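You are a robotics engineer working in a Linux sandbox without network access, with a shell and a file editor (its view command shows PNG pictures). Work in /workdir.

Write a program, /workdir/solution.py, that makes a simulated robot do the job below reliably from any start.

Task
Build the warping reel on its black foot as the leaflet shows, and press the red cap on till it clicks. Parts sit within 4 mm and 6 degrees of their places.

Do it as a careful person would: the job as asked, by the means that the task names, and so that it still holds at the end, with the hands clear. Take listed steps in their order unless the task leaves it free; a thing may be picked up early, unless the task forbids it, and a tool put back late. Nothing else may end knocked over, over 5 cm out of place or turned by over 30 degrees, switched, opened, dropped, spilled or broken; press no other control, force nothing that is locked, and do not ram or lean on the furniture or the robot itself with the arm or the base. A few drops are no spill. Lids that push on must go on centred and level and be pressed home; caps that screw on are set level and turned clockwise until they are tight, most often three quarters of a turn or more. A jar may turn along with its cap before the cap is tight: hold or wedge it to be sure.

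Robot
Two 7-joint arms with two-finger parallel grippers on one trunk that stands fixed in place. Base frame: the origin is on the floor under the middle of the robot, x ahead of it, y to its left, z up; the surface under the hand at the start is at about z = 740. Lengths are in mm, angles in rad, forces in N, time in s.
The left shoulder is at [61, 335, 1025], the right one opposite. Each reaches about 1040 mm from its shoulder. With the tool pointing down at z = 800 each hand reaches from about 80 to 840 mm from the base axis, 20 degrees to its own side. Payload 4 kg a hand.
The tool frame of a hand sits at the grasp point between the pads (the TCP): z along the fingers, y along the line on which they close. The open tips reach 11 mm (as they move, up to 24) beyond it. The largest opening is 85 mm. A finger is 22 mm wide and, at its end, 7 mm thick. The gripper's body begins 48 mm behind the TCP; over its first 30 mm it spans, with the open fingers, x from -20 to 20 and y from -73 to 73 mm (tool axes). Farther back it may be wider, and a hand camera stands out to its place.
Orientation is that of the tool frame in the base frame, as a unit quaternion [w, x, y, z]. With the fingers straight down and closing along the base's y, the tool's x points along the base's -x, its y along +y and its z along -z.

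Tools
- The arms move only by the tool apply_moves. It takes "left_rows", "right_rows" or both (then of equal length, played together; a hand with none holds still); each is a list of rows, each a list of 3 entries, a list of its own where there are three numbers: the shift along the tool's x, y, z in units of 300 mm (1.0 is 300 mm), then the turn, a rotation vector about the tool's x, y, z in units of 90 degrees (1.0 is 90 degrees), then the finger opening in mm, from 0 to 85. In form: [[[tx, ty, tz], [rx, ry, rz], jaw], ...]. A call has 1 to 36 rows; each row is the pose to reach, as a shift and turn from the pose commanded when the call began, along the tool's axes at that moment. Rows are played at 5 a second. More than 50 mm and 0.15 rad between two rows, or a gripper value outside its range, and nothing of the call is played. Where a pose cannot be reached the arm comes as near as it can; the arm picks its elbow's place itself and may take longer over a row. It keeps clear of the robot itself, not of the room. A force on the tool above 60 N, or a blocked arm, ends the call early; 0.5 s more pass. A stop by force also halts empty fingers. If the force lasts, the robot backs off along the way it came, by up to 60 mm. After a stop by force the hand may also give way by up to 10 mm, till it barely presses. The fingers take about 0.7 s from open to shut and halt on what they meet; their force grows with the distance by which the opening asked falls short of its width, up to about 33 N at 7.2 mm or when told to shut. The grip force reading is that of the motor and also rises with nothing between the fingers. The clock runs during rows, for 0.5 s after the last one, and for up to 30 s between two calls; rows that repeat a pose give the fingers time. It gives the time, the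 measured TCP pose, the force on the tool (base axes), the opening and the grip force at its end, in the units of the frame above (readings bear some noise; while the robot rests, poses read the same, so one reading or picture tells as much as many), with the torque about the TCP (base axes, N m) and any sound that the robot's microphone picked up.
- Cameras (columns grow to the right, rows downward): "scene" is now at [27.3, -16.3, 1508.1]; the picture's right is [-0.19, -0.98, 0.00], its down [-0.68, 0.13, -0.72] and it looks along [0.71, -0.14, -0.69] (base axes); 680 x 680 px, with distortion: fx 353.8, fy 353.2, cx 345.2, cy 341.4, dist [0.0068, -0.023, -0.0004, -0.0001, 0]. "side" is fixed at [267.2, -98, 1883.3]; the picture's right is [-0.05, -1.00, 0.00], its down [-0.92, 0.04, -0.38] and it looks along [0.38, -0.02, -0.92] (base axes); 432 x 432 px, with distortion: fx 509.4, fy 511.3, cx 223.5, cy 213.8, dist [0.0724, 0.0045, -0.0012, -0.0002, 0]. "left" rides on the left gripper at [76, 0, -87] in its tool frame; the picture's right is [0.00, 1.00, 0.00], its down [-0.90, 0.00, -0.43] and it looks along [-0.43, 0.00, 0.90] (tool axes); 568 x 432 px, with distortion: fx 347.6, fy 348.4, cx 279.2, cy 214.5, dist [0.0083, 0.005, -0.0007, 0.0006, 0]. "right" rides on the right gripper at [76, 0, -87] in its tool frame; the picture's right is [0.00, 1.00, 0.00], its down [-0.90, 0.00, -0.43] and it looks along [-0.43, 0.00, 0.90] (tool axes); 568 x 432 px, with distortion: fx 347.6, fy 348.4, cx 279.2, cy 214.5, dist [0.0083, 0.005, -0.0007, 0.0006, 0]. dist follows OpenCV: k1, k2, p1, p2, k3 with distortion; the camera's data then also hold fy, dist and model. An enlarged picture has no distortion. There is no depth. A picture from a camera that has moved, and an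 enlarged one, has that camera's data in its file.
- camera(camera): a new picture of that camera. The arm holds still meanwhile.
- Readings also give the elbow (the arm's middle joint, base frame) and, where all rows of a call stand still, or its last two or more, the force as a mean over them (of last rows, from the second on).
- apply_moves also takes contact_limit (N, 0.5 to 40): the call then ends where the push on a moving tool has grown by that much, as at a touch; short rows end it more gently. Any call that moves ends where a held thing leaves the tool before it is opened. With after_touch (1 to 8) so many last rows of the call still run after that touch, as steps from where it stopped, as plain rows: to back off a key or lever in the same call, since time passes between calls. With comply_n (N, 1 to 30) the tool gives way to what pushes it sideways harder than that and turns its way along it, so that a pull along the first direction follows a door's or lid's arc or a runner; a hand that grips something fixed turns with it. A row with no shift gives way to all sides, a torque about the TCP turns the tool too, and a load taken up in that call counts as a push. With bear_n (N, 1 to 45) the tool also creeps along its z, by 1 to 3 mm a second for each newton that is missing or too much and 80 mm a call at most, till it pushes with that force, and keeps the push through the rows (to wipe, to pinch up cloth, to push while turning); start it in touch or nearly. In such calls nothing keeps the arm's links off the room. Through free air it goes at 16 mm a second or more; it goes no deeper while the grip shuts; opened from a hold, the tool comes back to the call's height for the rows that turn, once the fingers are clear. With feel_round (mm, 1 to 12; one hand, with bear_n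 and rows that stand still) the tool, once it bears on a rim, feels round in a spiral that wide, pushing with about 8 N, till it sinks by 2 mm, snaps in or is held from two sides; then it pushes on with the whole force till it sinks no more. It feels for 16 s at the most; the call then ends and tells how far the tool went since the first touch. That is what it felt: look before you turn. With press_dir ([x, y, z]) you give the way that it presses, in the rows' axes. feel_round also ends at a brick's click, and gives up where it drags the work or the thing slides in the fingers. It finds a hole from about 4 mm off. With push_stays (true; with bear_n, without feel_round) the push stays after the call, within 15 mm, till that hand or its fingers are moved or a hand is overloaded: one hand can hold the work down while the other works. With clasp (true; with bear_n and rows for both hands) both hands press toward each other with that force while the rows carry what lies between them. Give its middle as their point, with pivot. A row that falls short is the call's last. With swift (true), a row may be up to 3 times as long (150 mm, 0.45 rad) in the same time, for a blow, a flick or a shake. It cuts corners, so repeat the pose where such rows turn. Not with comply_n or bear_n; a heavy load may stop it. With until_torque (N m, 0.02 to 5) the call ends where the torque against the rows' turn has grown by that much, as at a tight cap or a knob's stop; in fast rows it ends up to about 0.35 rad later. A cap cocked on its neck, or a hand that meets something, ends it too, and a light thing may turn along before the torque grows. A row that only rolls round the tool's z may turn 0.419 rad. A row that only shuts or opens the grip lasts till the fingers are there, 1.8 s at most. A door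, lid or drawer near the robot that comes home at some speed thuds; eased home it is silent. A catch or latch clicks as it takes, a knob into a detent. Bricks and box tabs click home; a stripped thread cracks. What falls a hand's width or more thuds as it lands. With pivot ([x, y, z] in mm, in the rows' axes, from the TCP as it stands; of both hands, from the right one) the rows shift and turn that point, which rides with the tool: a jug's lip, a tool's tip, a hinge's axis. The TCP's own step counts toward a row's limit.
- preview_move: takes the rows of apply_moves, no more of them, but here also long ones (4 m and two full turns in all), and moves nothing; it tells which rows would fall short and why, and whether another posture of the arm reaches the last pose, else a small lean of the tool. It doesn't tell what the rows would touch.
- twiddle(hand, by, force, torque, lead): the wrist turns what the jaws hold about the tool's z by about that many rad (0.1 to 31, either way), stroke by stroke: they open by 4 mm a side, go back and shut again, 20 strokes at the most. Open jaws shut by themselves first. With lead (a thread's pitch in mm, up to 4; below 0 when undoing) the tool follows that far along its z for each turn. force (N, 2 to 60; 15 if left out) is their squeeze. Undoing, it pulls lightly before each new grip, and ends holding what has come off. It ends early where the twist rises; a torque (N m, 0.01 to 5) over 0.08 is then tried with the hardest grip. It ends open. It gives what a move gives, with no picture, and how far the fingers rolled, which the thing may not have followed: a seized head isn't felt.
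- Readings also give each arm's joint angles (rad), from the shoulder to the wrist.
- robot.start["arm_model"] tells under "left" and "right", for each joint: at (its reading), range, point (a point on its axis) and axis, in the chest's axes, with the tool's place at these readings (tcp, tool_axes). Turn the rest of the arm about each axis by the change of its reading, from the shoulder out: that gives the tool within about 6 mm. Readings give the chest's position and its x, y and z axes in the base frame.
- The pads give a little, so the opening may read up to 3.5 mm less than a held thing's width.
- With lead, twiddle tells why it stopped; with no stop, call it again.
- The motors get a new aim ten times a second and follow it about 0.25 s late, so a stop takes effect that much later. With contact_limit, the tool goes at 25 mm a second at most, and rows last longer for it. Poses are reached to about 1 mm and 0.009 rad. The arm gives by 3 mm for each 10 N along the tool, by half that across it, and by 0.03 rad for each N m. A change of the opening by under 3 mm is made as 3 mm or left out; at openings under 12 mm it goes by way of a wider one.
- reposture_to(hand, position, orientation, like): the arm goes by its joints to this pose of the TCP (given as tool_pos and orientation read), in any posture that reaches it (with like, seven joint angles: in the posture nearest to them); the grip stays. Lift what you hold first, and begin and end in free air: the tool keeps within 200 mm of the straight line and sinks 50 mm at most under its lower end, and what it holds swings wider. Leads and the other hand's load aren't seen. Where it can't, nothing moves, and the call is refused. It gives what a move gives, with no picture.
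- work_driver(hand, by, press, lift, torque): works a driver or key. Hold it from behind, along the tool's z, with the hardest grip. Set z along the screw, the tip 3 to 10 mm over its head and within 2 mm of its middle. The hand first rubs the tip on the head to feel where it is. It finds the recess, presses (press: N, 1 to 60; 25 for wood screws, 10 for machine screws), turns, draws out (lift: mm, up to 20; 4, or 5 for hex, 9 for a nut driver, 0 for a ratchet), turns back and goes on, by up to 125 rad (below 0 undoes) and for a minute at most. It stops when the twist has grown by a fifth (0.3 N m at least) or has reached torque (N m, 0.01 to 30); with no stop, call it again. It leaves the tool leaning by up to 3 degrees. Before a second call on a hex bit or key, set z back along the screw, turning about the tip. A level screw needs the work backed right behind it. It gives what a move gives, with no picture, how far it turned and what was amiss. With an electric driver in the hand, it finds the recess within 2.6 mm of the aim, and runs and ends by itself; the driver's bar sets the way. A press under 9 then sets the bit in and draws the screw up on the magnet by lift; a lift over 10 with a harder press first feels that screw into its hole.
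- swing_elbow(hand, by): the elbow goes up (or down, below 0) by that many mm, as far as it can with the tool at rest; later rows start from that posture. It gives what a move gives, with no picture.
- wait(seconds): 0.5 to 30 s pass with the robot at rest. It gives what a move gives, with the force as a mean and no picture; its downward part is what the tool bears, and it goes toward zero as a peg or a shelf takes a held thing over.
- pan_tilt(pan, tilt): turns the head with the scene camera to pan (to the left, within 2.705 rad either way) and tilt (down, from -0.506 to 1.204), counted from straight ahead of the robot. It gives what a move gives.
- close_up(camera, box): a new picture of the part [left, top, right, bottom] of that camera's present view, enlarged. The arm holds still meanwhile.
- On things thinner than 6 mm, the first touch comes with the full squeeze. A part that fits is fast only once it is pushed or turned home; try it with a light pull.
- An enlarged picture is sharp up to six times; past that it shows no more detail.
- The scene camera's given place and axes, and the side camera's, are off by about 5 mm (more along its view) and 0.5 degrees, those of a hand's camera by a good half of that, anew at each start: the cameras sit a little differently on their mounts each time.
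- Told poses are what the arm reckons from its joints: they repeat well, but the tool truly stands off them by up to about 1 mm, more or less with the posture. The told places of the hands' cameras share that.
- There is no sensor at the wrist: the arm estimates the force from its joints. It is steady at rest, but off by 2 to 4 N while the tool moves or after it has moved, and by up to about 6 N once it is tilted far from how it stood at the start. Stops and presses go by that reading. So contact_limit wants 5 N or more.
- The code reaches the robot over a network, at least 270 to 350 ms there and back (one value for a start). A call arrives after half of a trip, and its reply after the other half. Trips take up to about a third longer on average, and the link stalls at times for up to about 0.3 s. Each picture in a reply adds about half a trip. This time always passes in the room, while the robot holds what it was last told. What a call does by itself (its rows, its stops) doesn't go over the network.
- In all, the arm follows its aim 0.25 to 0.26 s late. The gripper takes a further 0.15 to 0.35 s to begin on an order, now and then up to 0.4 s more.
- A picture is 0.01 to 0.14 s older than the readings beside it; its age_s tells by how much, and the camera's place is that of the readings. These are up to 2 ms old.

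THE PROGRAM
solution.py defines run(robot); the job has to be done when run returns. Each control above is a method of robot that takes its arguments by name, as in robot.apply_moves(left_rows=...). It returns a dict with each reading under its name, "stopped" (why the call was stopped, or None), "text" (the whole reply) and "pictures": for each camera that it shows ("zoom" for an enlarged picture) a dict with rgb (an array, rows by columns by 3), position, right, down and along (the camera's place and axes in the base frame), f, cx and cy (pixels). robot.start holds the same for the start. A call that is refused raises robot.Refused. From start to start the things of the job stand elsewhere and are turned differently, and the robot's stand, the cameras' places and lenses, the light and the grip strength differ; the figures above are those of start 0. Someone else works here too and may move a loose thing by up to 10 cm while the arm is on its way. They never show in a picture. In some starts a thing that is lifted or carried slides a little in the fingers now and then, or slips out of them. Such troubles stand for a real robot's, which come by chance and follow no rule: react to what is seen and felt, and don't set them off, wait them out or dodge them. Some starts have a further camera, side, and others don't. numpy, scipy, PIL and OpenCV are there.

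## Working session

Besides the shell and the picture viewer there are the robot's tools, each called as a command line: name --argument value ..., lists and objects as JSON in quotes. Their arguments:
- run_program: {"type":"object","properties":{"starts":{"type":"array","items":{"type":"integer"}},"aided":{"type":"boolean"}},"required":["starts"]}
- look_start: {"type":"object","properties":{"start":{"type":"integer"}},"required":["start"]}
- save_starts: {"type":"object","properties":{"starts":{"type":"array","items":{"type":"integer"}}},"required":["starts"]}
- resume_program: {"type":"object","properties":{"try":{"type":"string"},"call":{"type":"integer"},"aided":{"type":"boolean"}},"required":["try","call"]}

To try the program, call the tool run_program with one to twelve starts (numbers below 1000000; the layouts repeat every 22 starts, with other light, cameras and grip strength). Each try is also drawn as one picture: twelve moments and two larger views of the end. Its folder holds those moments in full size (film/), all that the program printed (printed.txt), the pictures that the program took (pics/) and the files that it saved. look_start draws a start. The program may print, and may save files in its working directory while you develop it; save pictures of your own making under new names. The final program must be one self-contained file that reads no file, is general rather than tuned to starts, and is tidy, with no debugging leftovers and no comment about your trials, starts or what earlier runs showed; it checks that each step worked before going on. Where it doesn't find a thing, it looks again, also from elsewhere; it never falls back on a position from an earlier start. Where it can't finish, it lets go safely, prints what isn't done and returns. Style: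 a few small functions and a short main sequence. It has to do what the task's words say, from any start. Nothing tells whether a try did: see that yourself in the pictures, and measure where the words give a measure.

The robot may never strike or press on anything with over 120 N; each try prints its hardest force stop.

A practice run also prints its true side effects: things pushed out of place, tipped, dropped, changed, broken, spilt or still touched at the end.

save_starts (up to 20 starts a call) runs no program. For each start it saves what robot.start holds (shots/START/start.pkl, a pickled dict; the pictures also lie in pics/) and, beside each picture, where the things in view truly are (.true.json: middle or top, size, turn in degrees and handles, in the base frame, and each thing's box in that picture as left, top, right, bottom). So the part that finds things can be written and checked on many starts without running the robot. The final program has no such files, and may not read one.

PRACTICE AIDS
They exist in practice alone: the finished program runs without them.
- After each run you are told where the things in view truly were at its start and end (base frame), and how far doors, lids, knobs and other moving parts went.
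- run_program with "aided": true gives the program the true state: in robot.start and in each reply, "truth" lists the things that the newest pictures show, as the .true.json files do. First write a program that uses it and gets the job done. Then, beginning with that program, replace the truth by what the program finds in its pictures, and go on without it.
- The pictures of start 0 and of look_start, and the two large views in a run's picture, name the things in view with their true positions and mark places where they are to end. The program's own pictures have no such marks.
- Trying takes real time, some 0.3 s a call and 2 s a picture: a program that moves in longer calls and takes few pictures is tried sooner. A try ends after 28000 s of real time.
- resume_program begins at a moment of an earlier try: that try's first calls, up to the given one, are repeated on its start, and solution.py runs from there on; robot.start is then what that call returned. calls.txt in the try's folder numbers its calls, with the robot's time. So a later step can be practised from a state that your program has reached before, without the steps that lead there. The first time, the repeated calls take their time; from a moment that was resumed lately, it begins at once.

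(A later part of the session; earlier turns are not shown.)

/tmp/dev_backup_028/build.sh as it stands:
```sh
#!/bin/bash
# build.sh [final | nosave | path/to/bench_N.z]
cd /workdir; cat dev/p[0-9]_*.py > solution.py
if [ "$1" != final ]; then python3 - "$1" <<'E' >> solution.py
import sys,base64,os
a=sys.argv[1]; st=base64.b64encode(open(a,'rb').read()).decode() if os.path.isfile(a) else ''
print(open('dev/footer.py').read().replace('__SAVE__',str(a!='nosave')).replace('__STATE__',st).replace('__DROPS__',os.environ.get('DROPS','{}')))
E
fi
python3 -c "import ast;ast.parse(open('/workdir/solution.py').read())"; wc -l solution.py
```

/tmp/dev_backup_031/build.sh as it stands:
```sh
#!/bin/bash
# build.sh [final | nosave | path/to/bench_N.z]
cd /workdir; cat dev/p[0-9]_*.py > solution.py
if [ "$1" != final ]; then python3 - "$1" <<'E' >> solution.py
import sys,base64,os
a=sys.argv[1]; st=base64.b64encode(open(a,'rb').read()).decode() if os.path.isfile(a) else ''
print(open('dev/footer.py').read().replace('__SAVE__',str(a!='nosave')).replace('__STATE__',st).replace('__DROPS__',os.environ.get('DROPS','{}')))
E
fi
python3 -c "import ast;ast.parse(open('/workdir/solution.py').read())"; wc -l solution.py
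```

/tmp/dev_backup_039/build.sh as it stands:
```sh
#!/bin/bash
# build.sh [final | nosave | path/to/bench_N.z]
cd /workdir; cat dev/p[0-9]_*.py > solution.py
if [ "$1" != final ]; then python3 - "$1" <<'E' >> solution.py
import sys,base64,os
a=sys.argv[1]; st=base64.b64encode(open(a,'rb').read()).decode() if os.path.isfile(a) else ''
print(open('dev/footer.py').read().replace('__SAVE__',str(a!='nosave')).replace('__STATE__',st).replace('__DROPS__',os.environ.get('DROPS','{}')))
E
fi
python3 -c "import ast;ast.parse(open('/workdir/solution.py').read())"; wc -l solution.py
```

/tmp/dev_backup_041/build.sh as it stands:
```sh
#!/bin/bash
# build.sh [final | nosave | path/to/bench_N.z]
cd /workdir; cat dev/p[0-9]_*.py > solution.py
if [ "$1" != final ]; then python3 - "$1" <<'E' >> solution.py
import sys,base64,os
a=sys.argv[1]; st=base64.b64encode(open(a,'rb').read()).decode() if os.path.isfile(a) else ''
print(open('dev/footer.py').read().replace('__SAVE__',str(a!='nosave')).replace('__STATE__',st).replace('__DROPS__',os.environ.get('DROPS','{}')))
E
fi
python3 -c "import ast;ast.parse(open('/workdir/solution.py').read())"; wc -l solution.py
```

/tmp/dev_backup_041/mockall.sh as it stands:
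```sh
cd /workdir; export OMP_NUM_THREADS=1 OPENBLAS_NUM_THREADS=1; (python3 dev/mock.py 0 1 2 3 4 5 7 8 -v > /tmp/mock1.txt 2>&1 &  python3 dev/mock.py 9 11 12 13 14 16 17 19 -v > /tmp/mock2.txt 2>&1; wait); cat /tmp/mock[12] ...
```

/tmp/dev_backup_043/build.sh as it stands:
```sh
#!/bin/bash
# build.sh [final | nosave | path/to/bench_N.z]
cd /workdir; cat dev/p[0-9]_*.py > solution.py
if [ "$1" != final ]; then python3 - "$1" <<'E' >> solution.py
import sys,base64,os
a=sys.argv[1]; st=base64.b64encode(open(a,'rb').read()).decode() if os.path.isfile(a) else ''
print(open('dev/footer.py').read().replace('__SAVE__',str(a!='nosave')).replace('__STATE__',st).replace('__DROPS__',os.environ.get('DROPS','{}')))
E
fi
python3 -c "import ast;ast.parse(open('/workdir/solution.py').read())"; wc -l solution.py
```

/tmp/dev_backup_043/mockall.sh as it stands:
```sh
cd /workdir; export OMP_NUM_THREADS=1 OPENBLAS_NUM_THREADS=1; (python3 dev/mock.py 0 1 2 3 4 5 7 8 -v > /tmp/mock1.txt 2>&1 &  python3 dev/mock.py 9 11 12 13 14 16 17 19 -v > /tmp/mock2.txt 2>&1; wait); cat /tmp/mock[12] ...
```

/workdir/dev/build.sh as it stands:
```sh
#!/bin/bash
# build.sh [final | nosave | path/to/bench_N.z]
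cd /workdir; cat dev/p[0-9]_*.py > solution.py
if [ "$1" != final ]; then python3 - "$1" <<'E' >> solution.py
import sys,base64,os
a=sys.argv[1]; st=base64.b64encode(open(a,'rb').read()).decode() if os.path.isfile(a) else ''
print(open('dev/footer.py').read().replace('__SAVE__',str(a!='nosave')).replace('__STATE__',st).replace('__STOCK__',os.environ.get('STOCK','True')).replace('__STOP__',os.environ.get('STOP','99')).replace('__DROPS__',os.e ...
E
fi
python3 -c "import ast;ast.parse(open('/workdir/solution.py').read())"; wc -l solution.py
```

```bash
cd /workdir; dev/build.sh final; awk 'length>120{print FILENAME": "FNR}' solution.py; python3 -m pyflakes solution.py 2>&1 | head; python3 - <<'E'
import ast,re
s=open('/workdir/solution.py').read(); t=ast.parse(s)
names=[n.name for n in ast.walk(t) if isinstance(n,(ast.FunctionDef,ast.ClassDef))]
for n in t.body:
    if isinstance(n,ast.Assign): names+=[x.id for tt in n.targets for x in ast.walk(tt) if isinstance(x,ast.Name)]
    if isinstance(n,(ast.Import,ast.ImportFrom)): names+=[a.asname or a.name for a in n.names]
print([n for n in names if len(re.findall(r'\b'+n+r'\b',s))<2])
print([ (n.name,n.end_lineno-n.lineno) for n in ast.walk(t) if isinstance(n,ast.FunctionDef) and n.end_lineno-n.lineno>30])
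E
grep -n -i "open(\|pickle\|truth\|imwrite\|start [0-9]\|debug\|trial" solution.py; bash dev/mockall.sh
```

```text
1994 solution.py
python3.13: No module named pyflakes
['run']
[('choose', 31), ('take', 33)]
R R 0: R 0.7 | 0.92 R 0.58 0.65 1.16 1.41 1.28 1.28 0.97 1.0 R 1.13 R    built 10 yaw -80 robot s 468 cpu 11
R R 1: 0.62 | R 0.36 R 0.7 R 0.53 R 1.29 1.55 1.32 1.43 0.8 R 0.89 R 1.23 R    built 10 yaw -65 robot s 494 cpu 16
R R 2: R 0.68 | 0.89 R 0.57 0.64 1.19 0.99 1.38 1.39 1.05 1.07 R 1.32 R    built 10 yaw 95 robot s 465 cpu 14
R R 3: 0.6 | 1.07 0.47 0.54 1.26 1.27 1.08 1.16 0.8 R 0.83 R 0.97 R    built 10 yaw -75 robot s 462 cpu 11
R R 4: 0.57 | 1.1 R 0.65 0.72 R 1.35 1.26 1.14 1.22 R 0.94 R 0.88 R 0.88 R    built 10 yaw -70 robot s 471 cpu 11
R R 5: 0.68 | 0.44 R 0.57 0.65 1.08 1.44 1.29 1.37 R 0.72 R 0.9 R 1.18 R    built 10 yaw -65 robot s 478 cpu 12
R R 7: R 0.48 | 0.49 R 0.56 0.63 R 1.21 1.43 1.23 1.31 R 1.09 0.7 R 0.69 R    built 10 yaw 105 robot s 474 cpu 14
R R 8: 0.57 | 1.05 0.91 1.0 R 1.08 1.38 1.07 1.16 1.31 1.09 R 0.86 R    built 10 yaw -45 robot s 457 cpu 11
R R 9: 0.61 | 0.77 0.78 0.91 R 1.11 1.37 1.16 1.24 R 1.25 0.4 R 0.4 R    built 10 yaw -55 robot s 463 cpu 11
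R R 11: 0.53 | 1.07 R 0.63 0.7 R 1.23 1.29 1.13 1.2 R 1.05 0.92 R 0.92 R    built 10 yaw -70 robot s 471 cpu 11
R R 12: R 0.59 | 0.59 R 0.58 R 0.52 R 1.49 1.5 1.28 1.56 R 0.52 R 0.7 R 0.74 R    built 10 yaw -80 robot s 508 cpu 23
R R 13: 0.59 | 0.41 R 0.51 0.58 1.09 1.46 1.3 1.37 0.31 R 0.3 R R -0.07    built 10 yaw -75 robot s 475 cpu 18
R R 14: R 0.68 | 0.58 0.57 0.65 1.2 0.98 1.24 1.31 1.01 1.04 R 1.09 R    built 10 yaw -80 robot s 476 cpu 16
R R 16: R 0.48 | 0.73 R 0.6 0.55 1.07 1.55 1.55 1.24 R R 0.47 R 0.68 R R 0.41 R    built 10 yaw -75 robot s 508 cpu 16
R R 17: 0.67 | 0.62 R 0.93 R 0.31 R 1.05 1.53 1.24 1.32 0.39 R 0.96 R 1.14 R    built 10 yaw -60 robot s 477 cpu 22
R R 19: 0.65 | 0.44 R 0.54 1.01 R 1.06 1.41 1.19 1.27 1.11 R 0.63 R 0.63 R    built 10 yaw 125 robot s 463 cpu 18
```

```bash
cd /workdir; sed -n 80,291p dev/p1_geom.py
```

```text
def aside(tool, swing, way, rise=0.0):
    """The tool's pose, raised and shifted on the level at an angle to its heading."""
    return frame(carry(turn(z=heading_of(tool) + swing), (way, 0, rise))) @ tool


def pointing(heading, tilt):
    """Tool axes with the fingers tilted from straight down toward a heading, and the camera on top."""
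    return turn(z=heading) @ turn(y=-tilt) @ turn(x=180)


# ---------------------------------------------------------------- shapes

def line(start, end, spacing):
    """Points along a line, each followed by its direction."""
    start, end = np.asarray(start, float), np.asarray(end, float)
    count = max(int(round(norm(end - start) / spacing)), 1)
    points = start + np.outer((np.arange(count) + 0.5) / count, end - start)
    return np.hstack([points, np.tile(unit(end - start), (count, 1))])


def circle(radius, z, x=0.0, count=None):
    """Points round a level circle, each followed by its direction."""
    count = count or int(np.clip(8 * radius, 24, 96))
    angle = np.arange(count) * 2 * np.pi / count
    cos, sin, zero = np.cos(angle), np.sin(angle), np.zeros(count)
    return np.c_[x + radius * cos, radius * sin, zero + z, -sin, cos, zero]


def box(xs, ys, zs):
    return np.array(list(product(xs, ys, zs)), float)


def ball(centre, radius):
    return centre + radius * np.vstack([np.eye(3), -np.eye(3)])


def prism_edges(outline, half_width, spacing):
    """The edges of an outline in x and z that is drawn out along y."""
    edges = [line((x, -half_width, z), (x, half_width, z), spacing / 1.5) for x, z in outline]
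    for (x0, z0), (x1, z1), y in zip(outline * 2, (outline[1:] + outline[:1]) * 2,
                                     np.repeat([-half_width, half_width], len(outline))):
        edges.append(line((x0, y, z0), (x1, y, z1), spacing))
    return np.vstack(edges)


class Shape:
    """A solid made of convex pieces, each given by its corners, with the edges that show in a picture."""

    def __init__(self, pieces, edges=np.empty((0, 6)), name="", colour=""):
        self.pieces, self.sharp_edges, self.name, self.colour = pieces, edges, name, colour
        self.hulls = [ConvexHull(piece) for piece in pieces]
        self.planes = [np.unique(hull.equations.round(4), axis=0) for hull in self.hulls]
        self.corners = np.vstack(pieces)

    @cached_property
    def skin(self):
        """Points on the surface, close enough together to test for collisions."""
        points = [self.corners]
        for hull in self.hulls:
            ends = {tuple(sorted((face[k], face[k - 1]))) for face in hull.simplices for k in range(3)}
            points += [line(hull.points[a], hull.points[b], 8)[:, :3] for a, b in ends]
        points = np.vstack(points)
        cells = np.unique(np.floor(points / 5), axis=0, return_index=True)[1]
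        return np.vstack([self.corners, points[cells]])

    def edges(self, eye):
        return self.sharp_edges

    def gap(self, points):
        """How far each point is outside the solid, or somewhat less."""
        return np.min([(points @ planes[:, :3].T + planes[:, 3]).max(1) for planes in self.planes], axis=0)

    def hides(self, points, eye, swell):
        """Which points lie behind the solid, swollen by a margin, as seen from the eye."""
        hidden = np.zeros(len(points), bool)
        for planes in self.planes:
            outside = points @ planes[:, :3].T + planes[:, 3] - swell
            slope = (eye - points) @ planes[:, :3].T
            crossing = -outside / np.where(np.abs(slope) < 1e-9, 1e-9, slope)
            enter = np.where(slope < 0, crossing, 0).max(1)
            leave = np.where(slope >= 0, crossing, 0.85).min(1)
            hidden |= np.maximum(enter, 0) < np.minimum(leave, 0.85)
        return hidden


class Turned(Shape):
    """A solid of revolution about z, given as convex sections, each a list of (radius, z)."""

    def __init__(self, sections, bores=(), name="", colour=""):
        self.sections = sections
        pieces = [np.vstack([circle(r, z, count=20)[:, :3] for r, z in section]) for section in sections]
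        rims = sorted({rim for section in sections for rim in section} | set(bores))
        super().__init__(pieces, np.vstack([circle(r, z) for r, z in rims]), name, colour)

    def edges(self, eye):
        """The rims, and the outlines of the walls as seen from the eye."""
        edges = [self.sharp_edges]
        for section in self.sections:
            for (r0, z0), (r1, z1) in zip(section, section[1:]):
                cos = (r0 + (r1 - r0) * (eye[2] - z0) / (z1 - z0)) / max(norm(eye[:2]), 1e-6)
                for side in (-1, 1) if abs(cos) < 1 else ():
                    angle = np.arctan2(eye[1], eye[0]) + side * np.arccos(cos)
                    x, y = np.cos(angle), np.sin(angle)
                    spacing = 2.5 if z1 - z0 > 30 else 1.0
                    edges.append(line((r0 * x, r0 * y, z0), (r1 * x, r1 * y, z1), spacing))
        return np.vstack(edges)


class Thing:
    """A shape at a pose; `sure` tells that the pose was measured from close by, and `score` how well it showed."""

    def __init__(self, shape, pose):
        self.shape, self.pose, self.sure, self.score = shape, pose, False, 1.0

    @property
    def at(self):
        return self.pose[:3, 3]

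    def gap(self, points):
        """The least distance of these points from the thing, up to 30 mm."""
        local = carry(inv(self.pose), points)
        corners = self.shape.corners
        near = local[((local > corners.min(0) - 30) & (local < corners.max(0) + 30)).all(1)]
        return min(self.shape.gap(near).min(), 30.0) if len(near) else 30.0

    def clearance(self, others):
        skin = carry(self.pose, self.shape.skin)
        gaps = [other.gap(skin) for other in others]
        gaps += [self.gap(carry(other.pose, other.shape.skin)) for other, gap in zip(others, gaps) if gap < 30]
        return min(gaps, default=30.0)

    def corners(self):
        return carry(self.pose, self.shape.corners)

    def lowest(self):
        return self.corners()[:, 2].min()

    def surroundings(self, margin):
        return np.vstack([self.corners() + step for step in ball(0, margin)])

    def hides(self, points, eye, swell):
        back = inv(self.pose)
        return self.shape.hides(carry(back, points), carry(back, eye), swell)


# ---------------------------------------------------------------- the parts of the kit and the hand

HOLE_X, NOTCH_X = 116.0, 13.7
BOSS_TOP, AXLE_TOP = 26.0, 202.0
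LOWER_CROSS, UPPER_CROSS, CAP_LEVEL = BOSS_TOP + 17, BOSS_TOP + 155, AXLE_TOP - 1

FOOT = Turned([[(76, 0), (78, 13), (31, 19)], [(31, 19), (27, BOSS_TOP)],
               [(5, BOSS_TOP), (5, 190.5), (4, 191.5)], [(3, 191.5), (3, 200), (2, AXLE_TOP)]],
              name="foot", colour="grey")
FOOT_RIM = circle(78, 13)[:, :3]
RING = Turned([[(26.9, -4), (26.9, 4)]], [(5.3, -4), (5.3, 4)], "bearing ring", "white")
STAVE = Turned([[(2.5, -76), (5, -71), (5, -60)], [(9, -60), (9, 60)], [(5, 60), (5, 71), (2.5, 76)]],
               name="stave", colour="tan")
CAP = Turned([[(11, -9), (11, 4.6), (6.8, 9)]], [(3.3, -9)], "cap", "red")
ARM = Shape([box((-130, -NOTCH_X), (-13, 13), (-9, 9)), box((NOTCH_X, 130), (-13, 13), (-9, 9)),
             box((-20, 20), (-13, 13), (-9, 0))],
            np.vstack([prism_edges([(-130, -9), (130, -9), (130, 9), (NOTCH_X, 9), (NOTCH_X, 0), (-NOTCH_X, 0),
                                    (-NOTCH_X, 9), (-130, 9)], 13, 3)]
                      + [circle(5.6, z, x) for x, top in ((-HOLE_X, 9), (0, 0), (HOLE_X, 9)) for z in (-9, top)]),
            "cross arm", "orange")
ARM_MIDDLE = Shape(ARM.pieces, ARM.sharp_edges[np.abs(ARM.sharp_edges[:, 0]) < 15])
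ARM_END = Shape([box((-40, 14), (-13, 13), (-9, 9))],
                ARM.sharp_edges[ARM.sharp_edges[:, 0] > HOLE_X - 25] - (HOLE_X, 0, 0, 0, 0, 0))
CAP_ENDS = Shape(CAP.pieces, np.vstack([circle(6.8, 9), circle(3.3, -9, count=54)]))
DETAILS = {ARM: ARM_MIDDLE, STAVE: Turned(STAVE.sections[::2]), CAP: CAP_ENDS}
AXLE_TIP = Turned([[(5, 188), *FOOT.sections[2][1:]], FOOT.sections[3]])
RACK = Shape([box((-105, 105), (-80, 80), (0, 6)), box((-15, 93), (-55, 55), (6, 24))],
             np.vstack([prism_edges([(-105, 0), (105, 0), (105, 6), (-105, 6)], 80, 5),
                        prism_edges([(-15, 6), (93, 6), (93, 24), (-15, 24)], 55, 5)]), "rack", "tan")
RACK_HOLES = [(x, y, 84.0) for x in (10, 68) for y in (-30, 30)]
LEAFLET = Shape([np.vstack([box((0, 193), (-210, 210), (0,)), box((94, 99), (-210, 210), (265,))])],
                prism_edges([(0, 0), (96, 265)], 210, 8))

CAMERA_MOUNT = shift(76, 0, -87) @ turn(y=-25.5) @ turn(z=90)
UPPER_ARM, FOREARM, WRIST_BEHIND = 420.8, 314.3, 309.5


def tip_reach(opening):
    """How far the finger tips, which move on an arc, reach beyond the TCP."""
    return 23.0 + 57.15 * (np.sqrt(1 - (opening / 114.3 - 0.103) ** 2) - 0.995)


@lru_cache
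def finger_tips(opening):
    tip, half = tip_reach(opening), opening / 2
    return Shape([box((-11, 11), (half, half + 7.5), (tip - 38, tip)) * (1, side, 1) for side in (-1, 1)])


@lru_cache
def hand_body(opening):
    """The hand without its finger tips: links, body, cameras and wrist."""
    tip, half = tip_reach(opening), opening / 2
    link = np.vstack([box((-14, 14), (half + 1, half + 10), (tip - 35,)),
                      box((-14, 14), (half + 1, half + 32), (tip - 48, tip - 57)),
                      box((-20, 20), (5, 62 + opening / 9), (-64, -92))])
    barrel = [np.vstack([circle(r, z, count=10)[:, :3] for z in zs])
              for r, zs in ((42, (-90, -150)), (46, (-150, -260)), (62, (-260, -365)))]
    return Shape([link, link * (1, -1, 1), box((-20, 20), (-25, 25), (-90, -48)), *barrel,
                  carry(CAMERA_MOUNT, box((-20, 20), (-14, 14), (-27, 0))), box((30, 78), (-8, 8), (-130, -100)),
                  box((30, 86), (-48, 48), (-170, -135)), box((-55, -30), (-18, 18), (-120, -76))])


def hand_at(pose, opening):
    return [Thing(finger_tips(round(opening)), pose), Thing(hand_body(round(opening)), pose)]
```

```bash
cd /workdir; cat dev/p3_find.py
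```

```text
# ---------------------------------------------------------------- finding things in pictures

LEAST_SCORE = {RING: 0.52, ARM: 0.63, STAVE: 0.52, CAP: 0.52}


def flat_map(view, mask, z, centre, half, cell):
    """A mask laid out on a level plane round a centre (rows along x), and the place of each cell."""
    xs, ys = (np.arange(-h, h + 1, cell) + c for h, c in zip(half, centre))
    places = np.dstack([*np.meshgrid(xs, ys, indexing="ij"), np.full((len(xs), len(ys)), z)])
    return view.sample(mask, view.pixels(places)), places


def blobs(mask):
    """The mask's patches as arrays of (column, row), the largest first."""
    _, labels, stats, _ = cv2.connectedComponentsWithStats((mask > 0.5).astype(np.uint8))
    order = 1 + np.argsort(-stats[1:, cv2.CC_STAT_AREA])
    return [np.argwhere(labels == k)[:, ::-1] for k in order[:25] if stats[k, cv2.CC_STAT_AREA] > 12]


def unexplained(view, colour, known):
    """The table's pixels of a colour, but for those of known things of that colour and of the leaflet."""
    mask = view.colours[colour] * view.table
    cover = np.zeros(mask.shape, np.uint8)
    for thing in known:
        for piece in thing.shape.pieces if thing.shape.colour in (colour, "") else ():
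            outline = cv2.convexHull(np.clip(view.pixels(carry(thing.pose, piece)), -9000, 9000).astype(np.int32))
            cv2.fillConvexPoly(cover, outline, 1)
    return mask * (cv2.dilate(cover, np.ones((5, 5), np.uint8)) == 0)


def places_of(view, mask, z):
    """Where the mask's pixels lie on a level, as far as that is within the robot's range."""
    places = view.on_level(np.argwhere(mask > 0.5)[:, ::-1], z)
    return places[(np.abs(places[:, :2] - (650, 0)) < (420, 800)).all(1)]


def table_outline(view):
    """The corners of the green table top."""
    green, places = flat_map(view, view.colours["green"], TABLE_Z, (650, 0), (450, 900), 4)
    patches = blobs(cv2.erode(green, np.ones((3, 3), np.uint8)))
    cells = np.vstack([patch for patch in patches if len(patch) > len(patches[0]) / 20])
    corners = cv2.convexHull(places[cells[:, 1], cells[:, 0], :2].astype(np.float32))[:, 0]
    return np.c_[corners, np.full(len(corners), TABLE_Z)]


def dark_discs(view, centre, half):
    """Places round a centre where the foot may stand: round, largely dark patches with green round them."""
    dark, places = flat_map(view, view.colours["grey"], TABLE_Z + 13, centre, np.add(half, 100), 3)
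    green = flat_map(view, view.colours["green"], TABLE_Z + 13, centre, np.add(half, 100), 3)[0]
    radius = np.hypot(*np.mgrid[-34:35, -34:35]) * 3.0
    inside, around = (ring / ring.sum() for ring in (radius < 76, (radius > 82) & (radius < 96)))
    match = (cv2.filter2D(1 - green, -1, inside) ** 3 * cv2.filter2D(green, -1, around)
             * np.sqrt(np.abs(cv2.filter2D(dark, -1, inside))) * (np.abs(places[..., :2] - centre) < half).all(2))
    return [pose[:3, 3] - 13 * UP for pose in peaks(places.reshape(-1, 3), np.zeros(1), [match.ravel()], 50, 30, 0.2)]


def foot_places(view, foot):
    """Where the foot stood, and then the places nearby that it may have been moved to."""
    return [foot.at.copy(), *dark_discs(view, foot.at[:2], (130, 130))[:4]]


def find_foot(view):
    guesses = [Thing(FOOT, frame(place)) for place in dark_discs(view, (650, 0), (330, 550))]
    foot, score = best_of(guesses, [view], [], (5, 5, 0, 0, 0, 0), 12) if guesses else (None, 0)
    return foot if score > 0.42 else None


def find_leaflet(view, foot):
    """The leaflet, from the long pale strip that its lower edge makes on the table behind the foot."""
    pale = np.maximum(view.colours["white"], unexplained(view, "grey", [foot])) * view.table
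    strips = best_bars([view], [cv2.morphologyEx(pale, cv2.MORPH_CLOSE, np.ones((5, 5)))], [], TABLE_Z, 420, 30, 0.35)
    guesses = [Thing(LEAFLET, frame(strip[:3, 3]) @ turn(z=wrapped(bearing(strip[:3, 1]), 180)) @ shift(-15))
               for strip in strips]
    guesses = [guess for guess in guesses if carry(inv(guess.pose), foot.at)[0] < -60][:4]
    return best_of(guesses, [view], [foot], (5, 5, 0, 0, 0, 3), 20)[0] if guesses else None


def best_bars(views, masks, known, z, length, width, least):
    """Where bars of this size lie on a level, as far as the views' masks tell: their poses, the clearest first."""
    cell = max(2.0, length / 130, width / 40)
    covered = np.vstack([places_of(view, mask, z) for view, mask in zip(views, masks)])
    if len(covered) < 70:
        return []
    centre, half = (covered.min(0) + covered.max(0))[:2] / 2, np.ptp(covered, axis=0)[:2] / 2 + 60
    votes, voters = 0.004, 0.01
    for view, mask in zip(views, masks):
        flat, places = flat_map(view, mask, z, centre, half, cell)
        seen = view.shows(places.reshape(-1, 3), known).reshape(flat.shape)
        votes, voters = votes + flat * seen, voters + seen
    level = (votes / voters).astype(np.float32)
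    count = int((np.hypot(length, width) / 2 + 16) / cell)
    x, y = np.mgrid[-count:count + 1, -count:count + 1] * cell
    yaws, matches = np.arange(-90, 90, 2.5), []
    for yaw in np.radians(yaws):
        along, across = np.abs(x * np.cos(yaw) + y * np.sin(yaw)), np.abs(y * np.cos(yaw) - x * np.sin(yaw))
        bar = (along < length / 2) & (across < width / 2)
        rim = (along < length / 2 + 14) & (across < width / 2 + 12) & ~bar
        kernel = (bar / bar.sum() - 0.5 * rim / rim.sum()).astype(np.float32)
        matches.append(cv2.filter2D(level, -1, kernel, borderType=cv2.BORDER_CONSTANT))
    return peaks(places.reshape(-1, 3), yaws, np.reshape(matches, (len(yaws), -1)), length, width, least)


def peaks(places, yaws, matches, length, width, least):
    """The poses of the best matches, given for each yaw and place, that don't overlap one another."""
    yaw_at, match, poses = yaws[np.argmax(matches, 0)], np.max(matches, 0), []
    while match.max() > least and len(poses) < 8:
        poses.append(frame(places[match.argmax()]) @ turn(z=yaw_at[match.argmax()]))
        match[(np.abs(carry(inv(poses[-1]), places))[:, :2] < (length * 0.6, width)).all(1)] = 0
    return poses


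def fit_lying(shape, bar, attitudes, views, others):
    """An arm or stave along a bar that was seen on a level; either end may rest on something higher."""
    half, eye = shape.corners.max(), np.mean([view.eye for view in views], axis=0)
    slack = (4, 4, 4, 2, 2, 3) if len(views) > 1 else (4, 4, 0, 0, 0, 3)
    best, most = None, 0.0
    for rises in [(0, 0), (15, 0), (0, 15), (15, 15), (32, 0), (0, 32), (55, 0), (0, 55), (40, 40)]:
        ends = carry(bar, [(-half, 0, 0), (half, 0, 0)])
        ends += (eye - ends) * np.array(rises)[:, None] / (eye[2] - ends[:, 2:])
        along = unit(ends[1] - ends[0])
        level = frame(ends.mean(0)) @ turn(z=bearing(along)) @ turn(y=-np.degrees(np.arcsin(along[2])))
        guesses = [Thing(shape, level @ attitude) for attitude in attitudes]
        for guess in guesses:
            search([guess], views, others, 8, 3)
            slide(guess, views, others, 100)
        thing, score = best_of(guesses, views, others, slack, 2)
        best, most = (thing, score) if score > most else (best, most)
        if most > 0.7 or len(views) == 1:
            break
    least = LEAST_SCORE[shape] - 0.1 * (len(views) == 1)
    return best if most > least and colour_share(best, views, others) > 0.5 else None


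def spot_arms(views, known, earlier):
    """The arms, looked for along orange bars and where they were seen earlier."""
    masks = [unexplained(view, "orange", known) for view in views]
    bars = [bar @ shift(z=-6) for bar in best_bars(views, masks, known, TABLE_Z + 21, 260, 28, 0.45)]
    bars += [shift(*arm.at[:2], TABLE_Z + 15) @ turn(z=bearing(arm.pose[:3, 0])) for arm in earlier
             if all(Thing(ARM, bar).gap([arm.at]) > 4 for bar in bars)]
    attitudes, arms = [shift(z=2 * (roll % 180 > 0)) @ turn(x=roll) for roll in (0, 180, 90, 270)], []
    for k, bar in enumerate(bars):
        others = known + arms + [Thing(ARM, later @ shift(z=-2)) for later in bars[k + 1:]]
        arm = fit_lying(ARM, bar, attitudes, views, others)
        arms += [arm] if arm and all(other.gap([arm.at]) > 4 for other in arms) else []
    return arms


def spot_lying_staves(views, known, earlier):
    """Staves are as pale as the boards that they may lie on, so they are looked for by their outlines."""
    view, staves = views[0], []
    wood = unexplained(view, "tan", [thing for thing in known if thing.shape is not RACK])
    places = places_of(view, cv2.morphologyEx(wood, cv2.MORPH_OPEN, np.ones((3, 3))), TABLE_Z + 12)
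    places = np.unique(np.round(places / 4), axis=0) * 4
    if len(places) < 20:
        return []
    middle, yaws = view.on_level(np.array(wood.shape[::-1]) / 2, TABLE_Z + 12), np.arange(0, 180, 5)
    moves, blur = [frame(place - middle) for place in places], blur_for(3, middle, [view])
    matches = [edge_scores([Thing(STAVE, frame(middle) @ turn(z=yaw) @ turn(y=90))], [view], [], moves, blur)
               for yaw in yaws]
    bars = [shift(*stave.at[:2], TABLE_Z + 12) @ turn(z=bearing(stave.pose[:3, 2])) for stave in earlier
            if abs(stave.pose[2, 2]) < 0.7]
    for bar in bars + peaks(places, yaws, matches, 120, 14, 0.3):
        staves.append(fit_lying(STAVE, bar, [turn(y=90)], views, known))
    staves = [stave for stave in staves if stave and stave.clearance(known) > -4]
    staves.sort(key=lambda stave: -likeness([stave], views, known))
    return [stave for k, stave in enumerate(staves) if all(other.gap([stave.at]) > 4 for other in staves[:k])]


def round_places(views, shape, known, area):
    """The places of patches of the shape's colour that are about as large as it is, in all the views."""
    sightings = [[(view, view.rays(patch.mean(0)), len(patch))
                  for patch in blobs(unexplained(view, shape.colour, known))] for view in views]
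    places, level = [], 1e-4 * np.outer(UP, UP)
    for bundle in product(*sightings):
        across = [np.eye(3) - np.outer(ray, ray) for _, ray, _ in bundle]
        place = np.linalg.solve(sum(across) + level, sum(plane @ view.eye for plane, view in zip(across, views))
                                + level @ UP * (TABLE_Z + 11))
        if (-15 < place[2] - TABLE_Z < 220 and norm(across[0] @ (place - views[0].eye)) < 8
                and all(0.2 < size * (norm(place - view.eye) / view.f) ** 2 / area < 2.2 for view, _, size in bundle)):
            places.append(place)
    return places[:4]


def spot_ring(views, known, earlier):
    """The ring; in bright light its patch may merge with a board in one of the views."""
    slack = (4, 4, 5, 10, 10, 0) if len(views) > 1 else (4, 4, 0, 0, 0, 0)
    places = round_places(views, RING, known, 2300) + [ring.at for ring in earlier]
    places += [place for view in views if len(views) > 1 for place in round_places([view], RING, known, 2300)]
    if not places:
        return []
    ring, score = best_of([Thing(RING, frame(place)) for place in places], views, known, slack, 14)
    if len(views) > 1:
        leans = [(0, 0)] + list(product((10, 25), range(0, 360, 90)))
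        ring, score = best_of(leaning(RING, ring.at, leans), views, known, slack, 2)
    return [ring] if score > 0.45 and colour_share(ring, views, known) > 0.45 else []


def spot_cap(views, known, earlier):
    """The cap; it may lie any way up, so the likeliest headings are tried for each of many tilts."""
    def nudge(cap):
        scores = edge_scores([cap], views, known, moves, blur_for(1.2, cap.at, views))
        move_all([cap], moves[np.argmax(scores)])
        return scores.max()

    places = round_places(views, CAP, known, 420)
    if len(views) == 1 or not places + earlier:
        return [Thing(CAP, frame(place)) for place in places[:1]]
    place, slack, guesses = places[0] if places else earlier[0].at, (2, 2, 2, 20, 20, 20), []
    moves = [frame(step) for step in product(range(-4, 5, 2), repeat=3)]
    for tilt, step in ((0, 360), (18, 45), (35, 30), (55, 30), (88, 10), (145, 30), (162, 45), (180, 360)):
        leans = product([tilt], range(0, 360, step))
        guesses += sorted(leaning(CAP, place, leans), key=nudge)[-1 - 60 // step:]
    cap = best_of(guesses, views, known, slack, 1, lenient_likeness)[0]
    cap, score = best_of([cap, turned_over(cap)], views, known, slack, 1, lenient_likeness)
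    return [cap] if score > LEAST_SCORE[CAP] and colour_share(cap, views, known) > 0.4 else []


def turned_over(cap):
    """The cap the other way up, with its straight wall in the same place, so that it looks much the same."""
    return Thing(CAP, cap.pose @ shift(z=-4.4) @ turn(x=180))


def leaning(shape, place, leans):
    return [Thing(shape, frame(place) @ turn(z=heading) @ turn(y=tilt)) for tilt, heading in leans]


def spot_on_seat(shape, seat, views, known):
    """The part that sits on this seat. An arm may instead rest higher on the axle, or have sunk to the lower cross."""
    def doubles(arm):
        return any(other.shape is ARM and abs(arm.at[2] - other.at[2]) < 12
                   and abs(arm.pose[:3, 0] @ other.pose[:3, 0]) > 0.5 for other in known)

    levels = {seat[2, 3], seat[2, 3] + 17, TABLE_Z + LOWER_CROSS + 18} if shape is ARM else [seat[2, 3]]
    guesses = [Thing(shape, shift(z=level - seat[2, 3]) @ seat) for level in levels]
    if shape is STAVE:
        guesses.append(Thing(shape, seat))
        sway(guesses[-1], views, known)
    for guess in guesses if shape is ARM else ():
        search([guess], views, known, 0, 90)
    part, score = best_of(guesses, views, known, (2, 2, 4, 2, 2, 3 * (shape is ARM)), 4,
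                          lambda parts, *seen: 0 if shape is ARM and doubles(parts[0]) else likeness(parts, *seen))
    return [part] if score > LEAST_SCORE[shape] and colour_share(part, views, known) > 0.4 else []


def is_covered(stave, things):
    return any(thing.shape is ARM and thing.gap([stave.at + 69 * UP]) < 0 for thing in things)


def hole_light(stave, view):
    """How light the hole in the arm over a stave is, next to the arm: dark if it is empty, pale if the peg is in."""
    top, places = flat_map(view, view.rgb[..., 2], stave.at[2] + 77, stave.at[:2], (12, 12), 1)
    widened = cv2.dilate(top, cv2.getStructuringElement(cv2.MORPH_ELLIPSE, (9, 9)))
    radius = norm(places[..., :2] - stave.at[:2], axis=2)
    return widened[radius < 8.5].min() / max(np.median(top[radius < 11]), 1)


def is_upright(stave, views, others, least):
    """Whether a stave's peg shows in the arm over it, or else its outline does, and hardly any better if leaning."""
    if is_covered(stave, others):
        return min(hole_light(stave, view) for view in views) > 0.55
    upright, askew = (Thing(STAVE, frame(stave.at)) for _ in range(2))
    search([upright], views, others, 2)
    sway(askew, views, others)
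    rival = fit([askew], views, others, (1, 1, 0.5, 2, 2, 0)) * (angle_between(askew.pose[:3, 2], UP) > 3)
    return fit([upright], views, others, (1, 1, 0.5, 0.5, 0.5, 0)) > max(least, rival - 0.08)


def rack_score(racks, views, others):
    """Like the edge score, with something added for staves that stand in the rack's holes."""
    staves = [Thing(STAVE, racks[0].pose @ shift(*hole)) for hole in RACK_HOLES]
    return edge_score(racks, views, others) + edge_scores(staves, views, [*racks, *others], [np.eye(4)], 2.0)[0] / 3


def find_rack(view, known):
    """The stave rack: a pale wooden plate with a block on it."""
    wood = cv2.morphologyEx(unexplained(view, "tan", known), cv2.MORPH_OPEN, np.ones((3, 3)))
    plates = best_bars([view], [wood], known, TABLE_Z + 6, 210, 160, 0.45)[:3]
    guesses = [Thing(RACK, plate @ shift(z=-6) @ turn(z=yaw)) for plate in plates for yaw in (0, 90, 180, 270)]
    if not guesses:
        return None
    for guess in guesses:
        search([guess], [view], known, 20, 12)
    rack, score = best_of(guesses, [view], known, (4, 4, 0, 0, 0, 3), 4, rack_score)
    return rack if score > 0.55 else None


def staves_in(rack, views, known):
    """The staves that stand in the rack."""
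    staves = [Thing(STAVE, rack.pose @ shift(*hole)) for hole in RACK_HOLES]
    for stave in sorted(staves, key=lambda stave: norm(stave.at - views[0].eye)):
        others = known + [other for other in staves if other is not stave]
        if not refit(stave, views, others, 0, (1, 1, 1, 1, 1, 0), 0.45) or colour_share(stave, views, others) < 0.6:
            staves.remove(stave)
    return staves
```

```bash
cd /workdir; dev/build.sh final; cp solution.py /tmp/solution_049.py; cp -r dev /tmp/dev_backup_049; tail -15 solution.py
```

```text
1994 solution.py
    if failures:
        hand.move(shift(z=30) @ hand.aim)
    hand.park(bench.things())


def run(robot):
    bench = Bench(robot)
    if persist(robot, lambda failures: bench.get_ready(), 3):
        for _ in range(2 * len(ORDER)):
            if not (bench.lacking() and persist(robot, partial(add_part, bench), 10)):
                break
    for hand in bench.hands:
        persist(robot, partial(stand_back, bench, hand), 3)
    if bench.lacking():
        print("Not done:", ", ".join(shape.name for shape in bench.lacking()))
```

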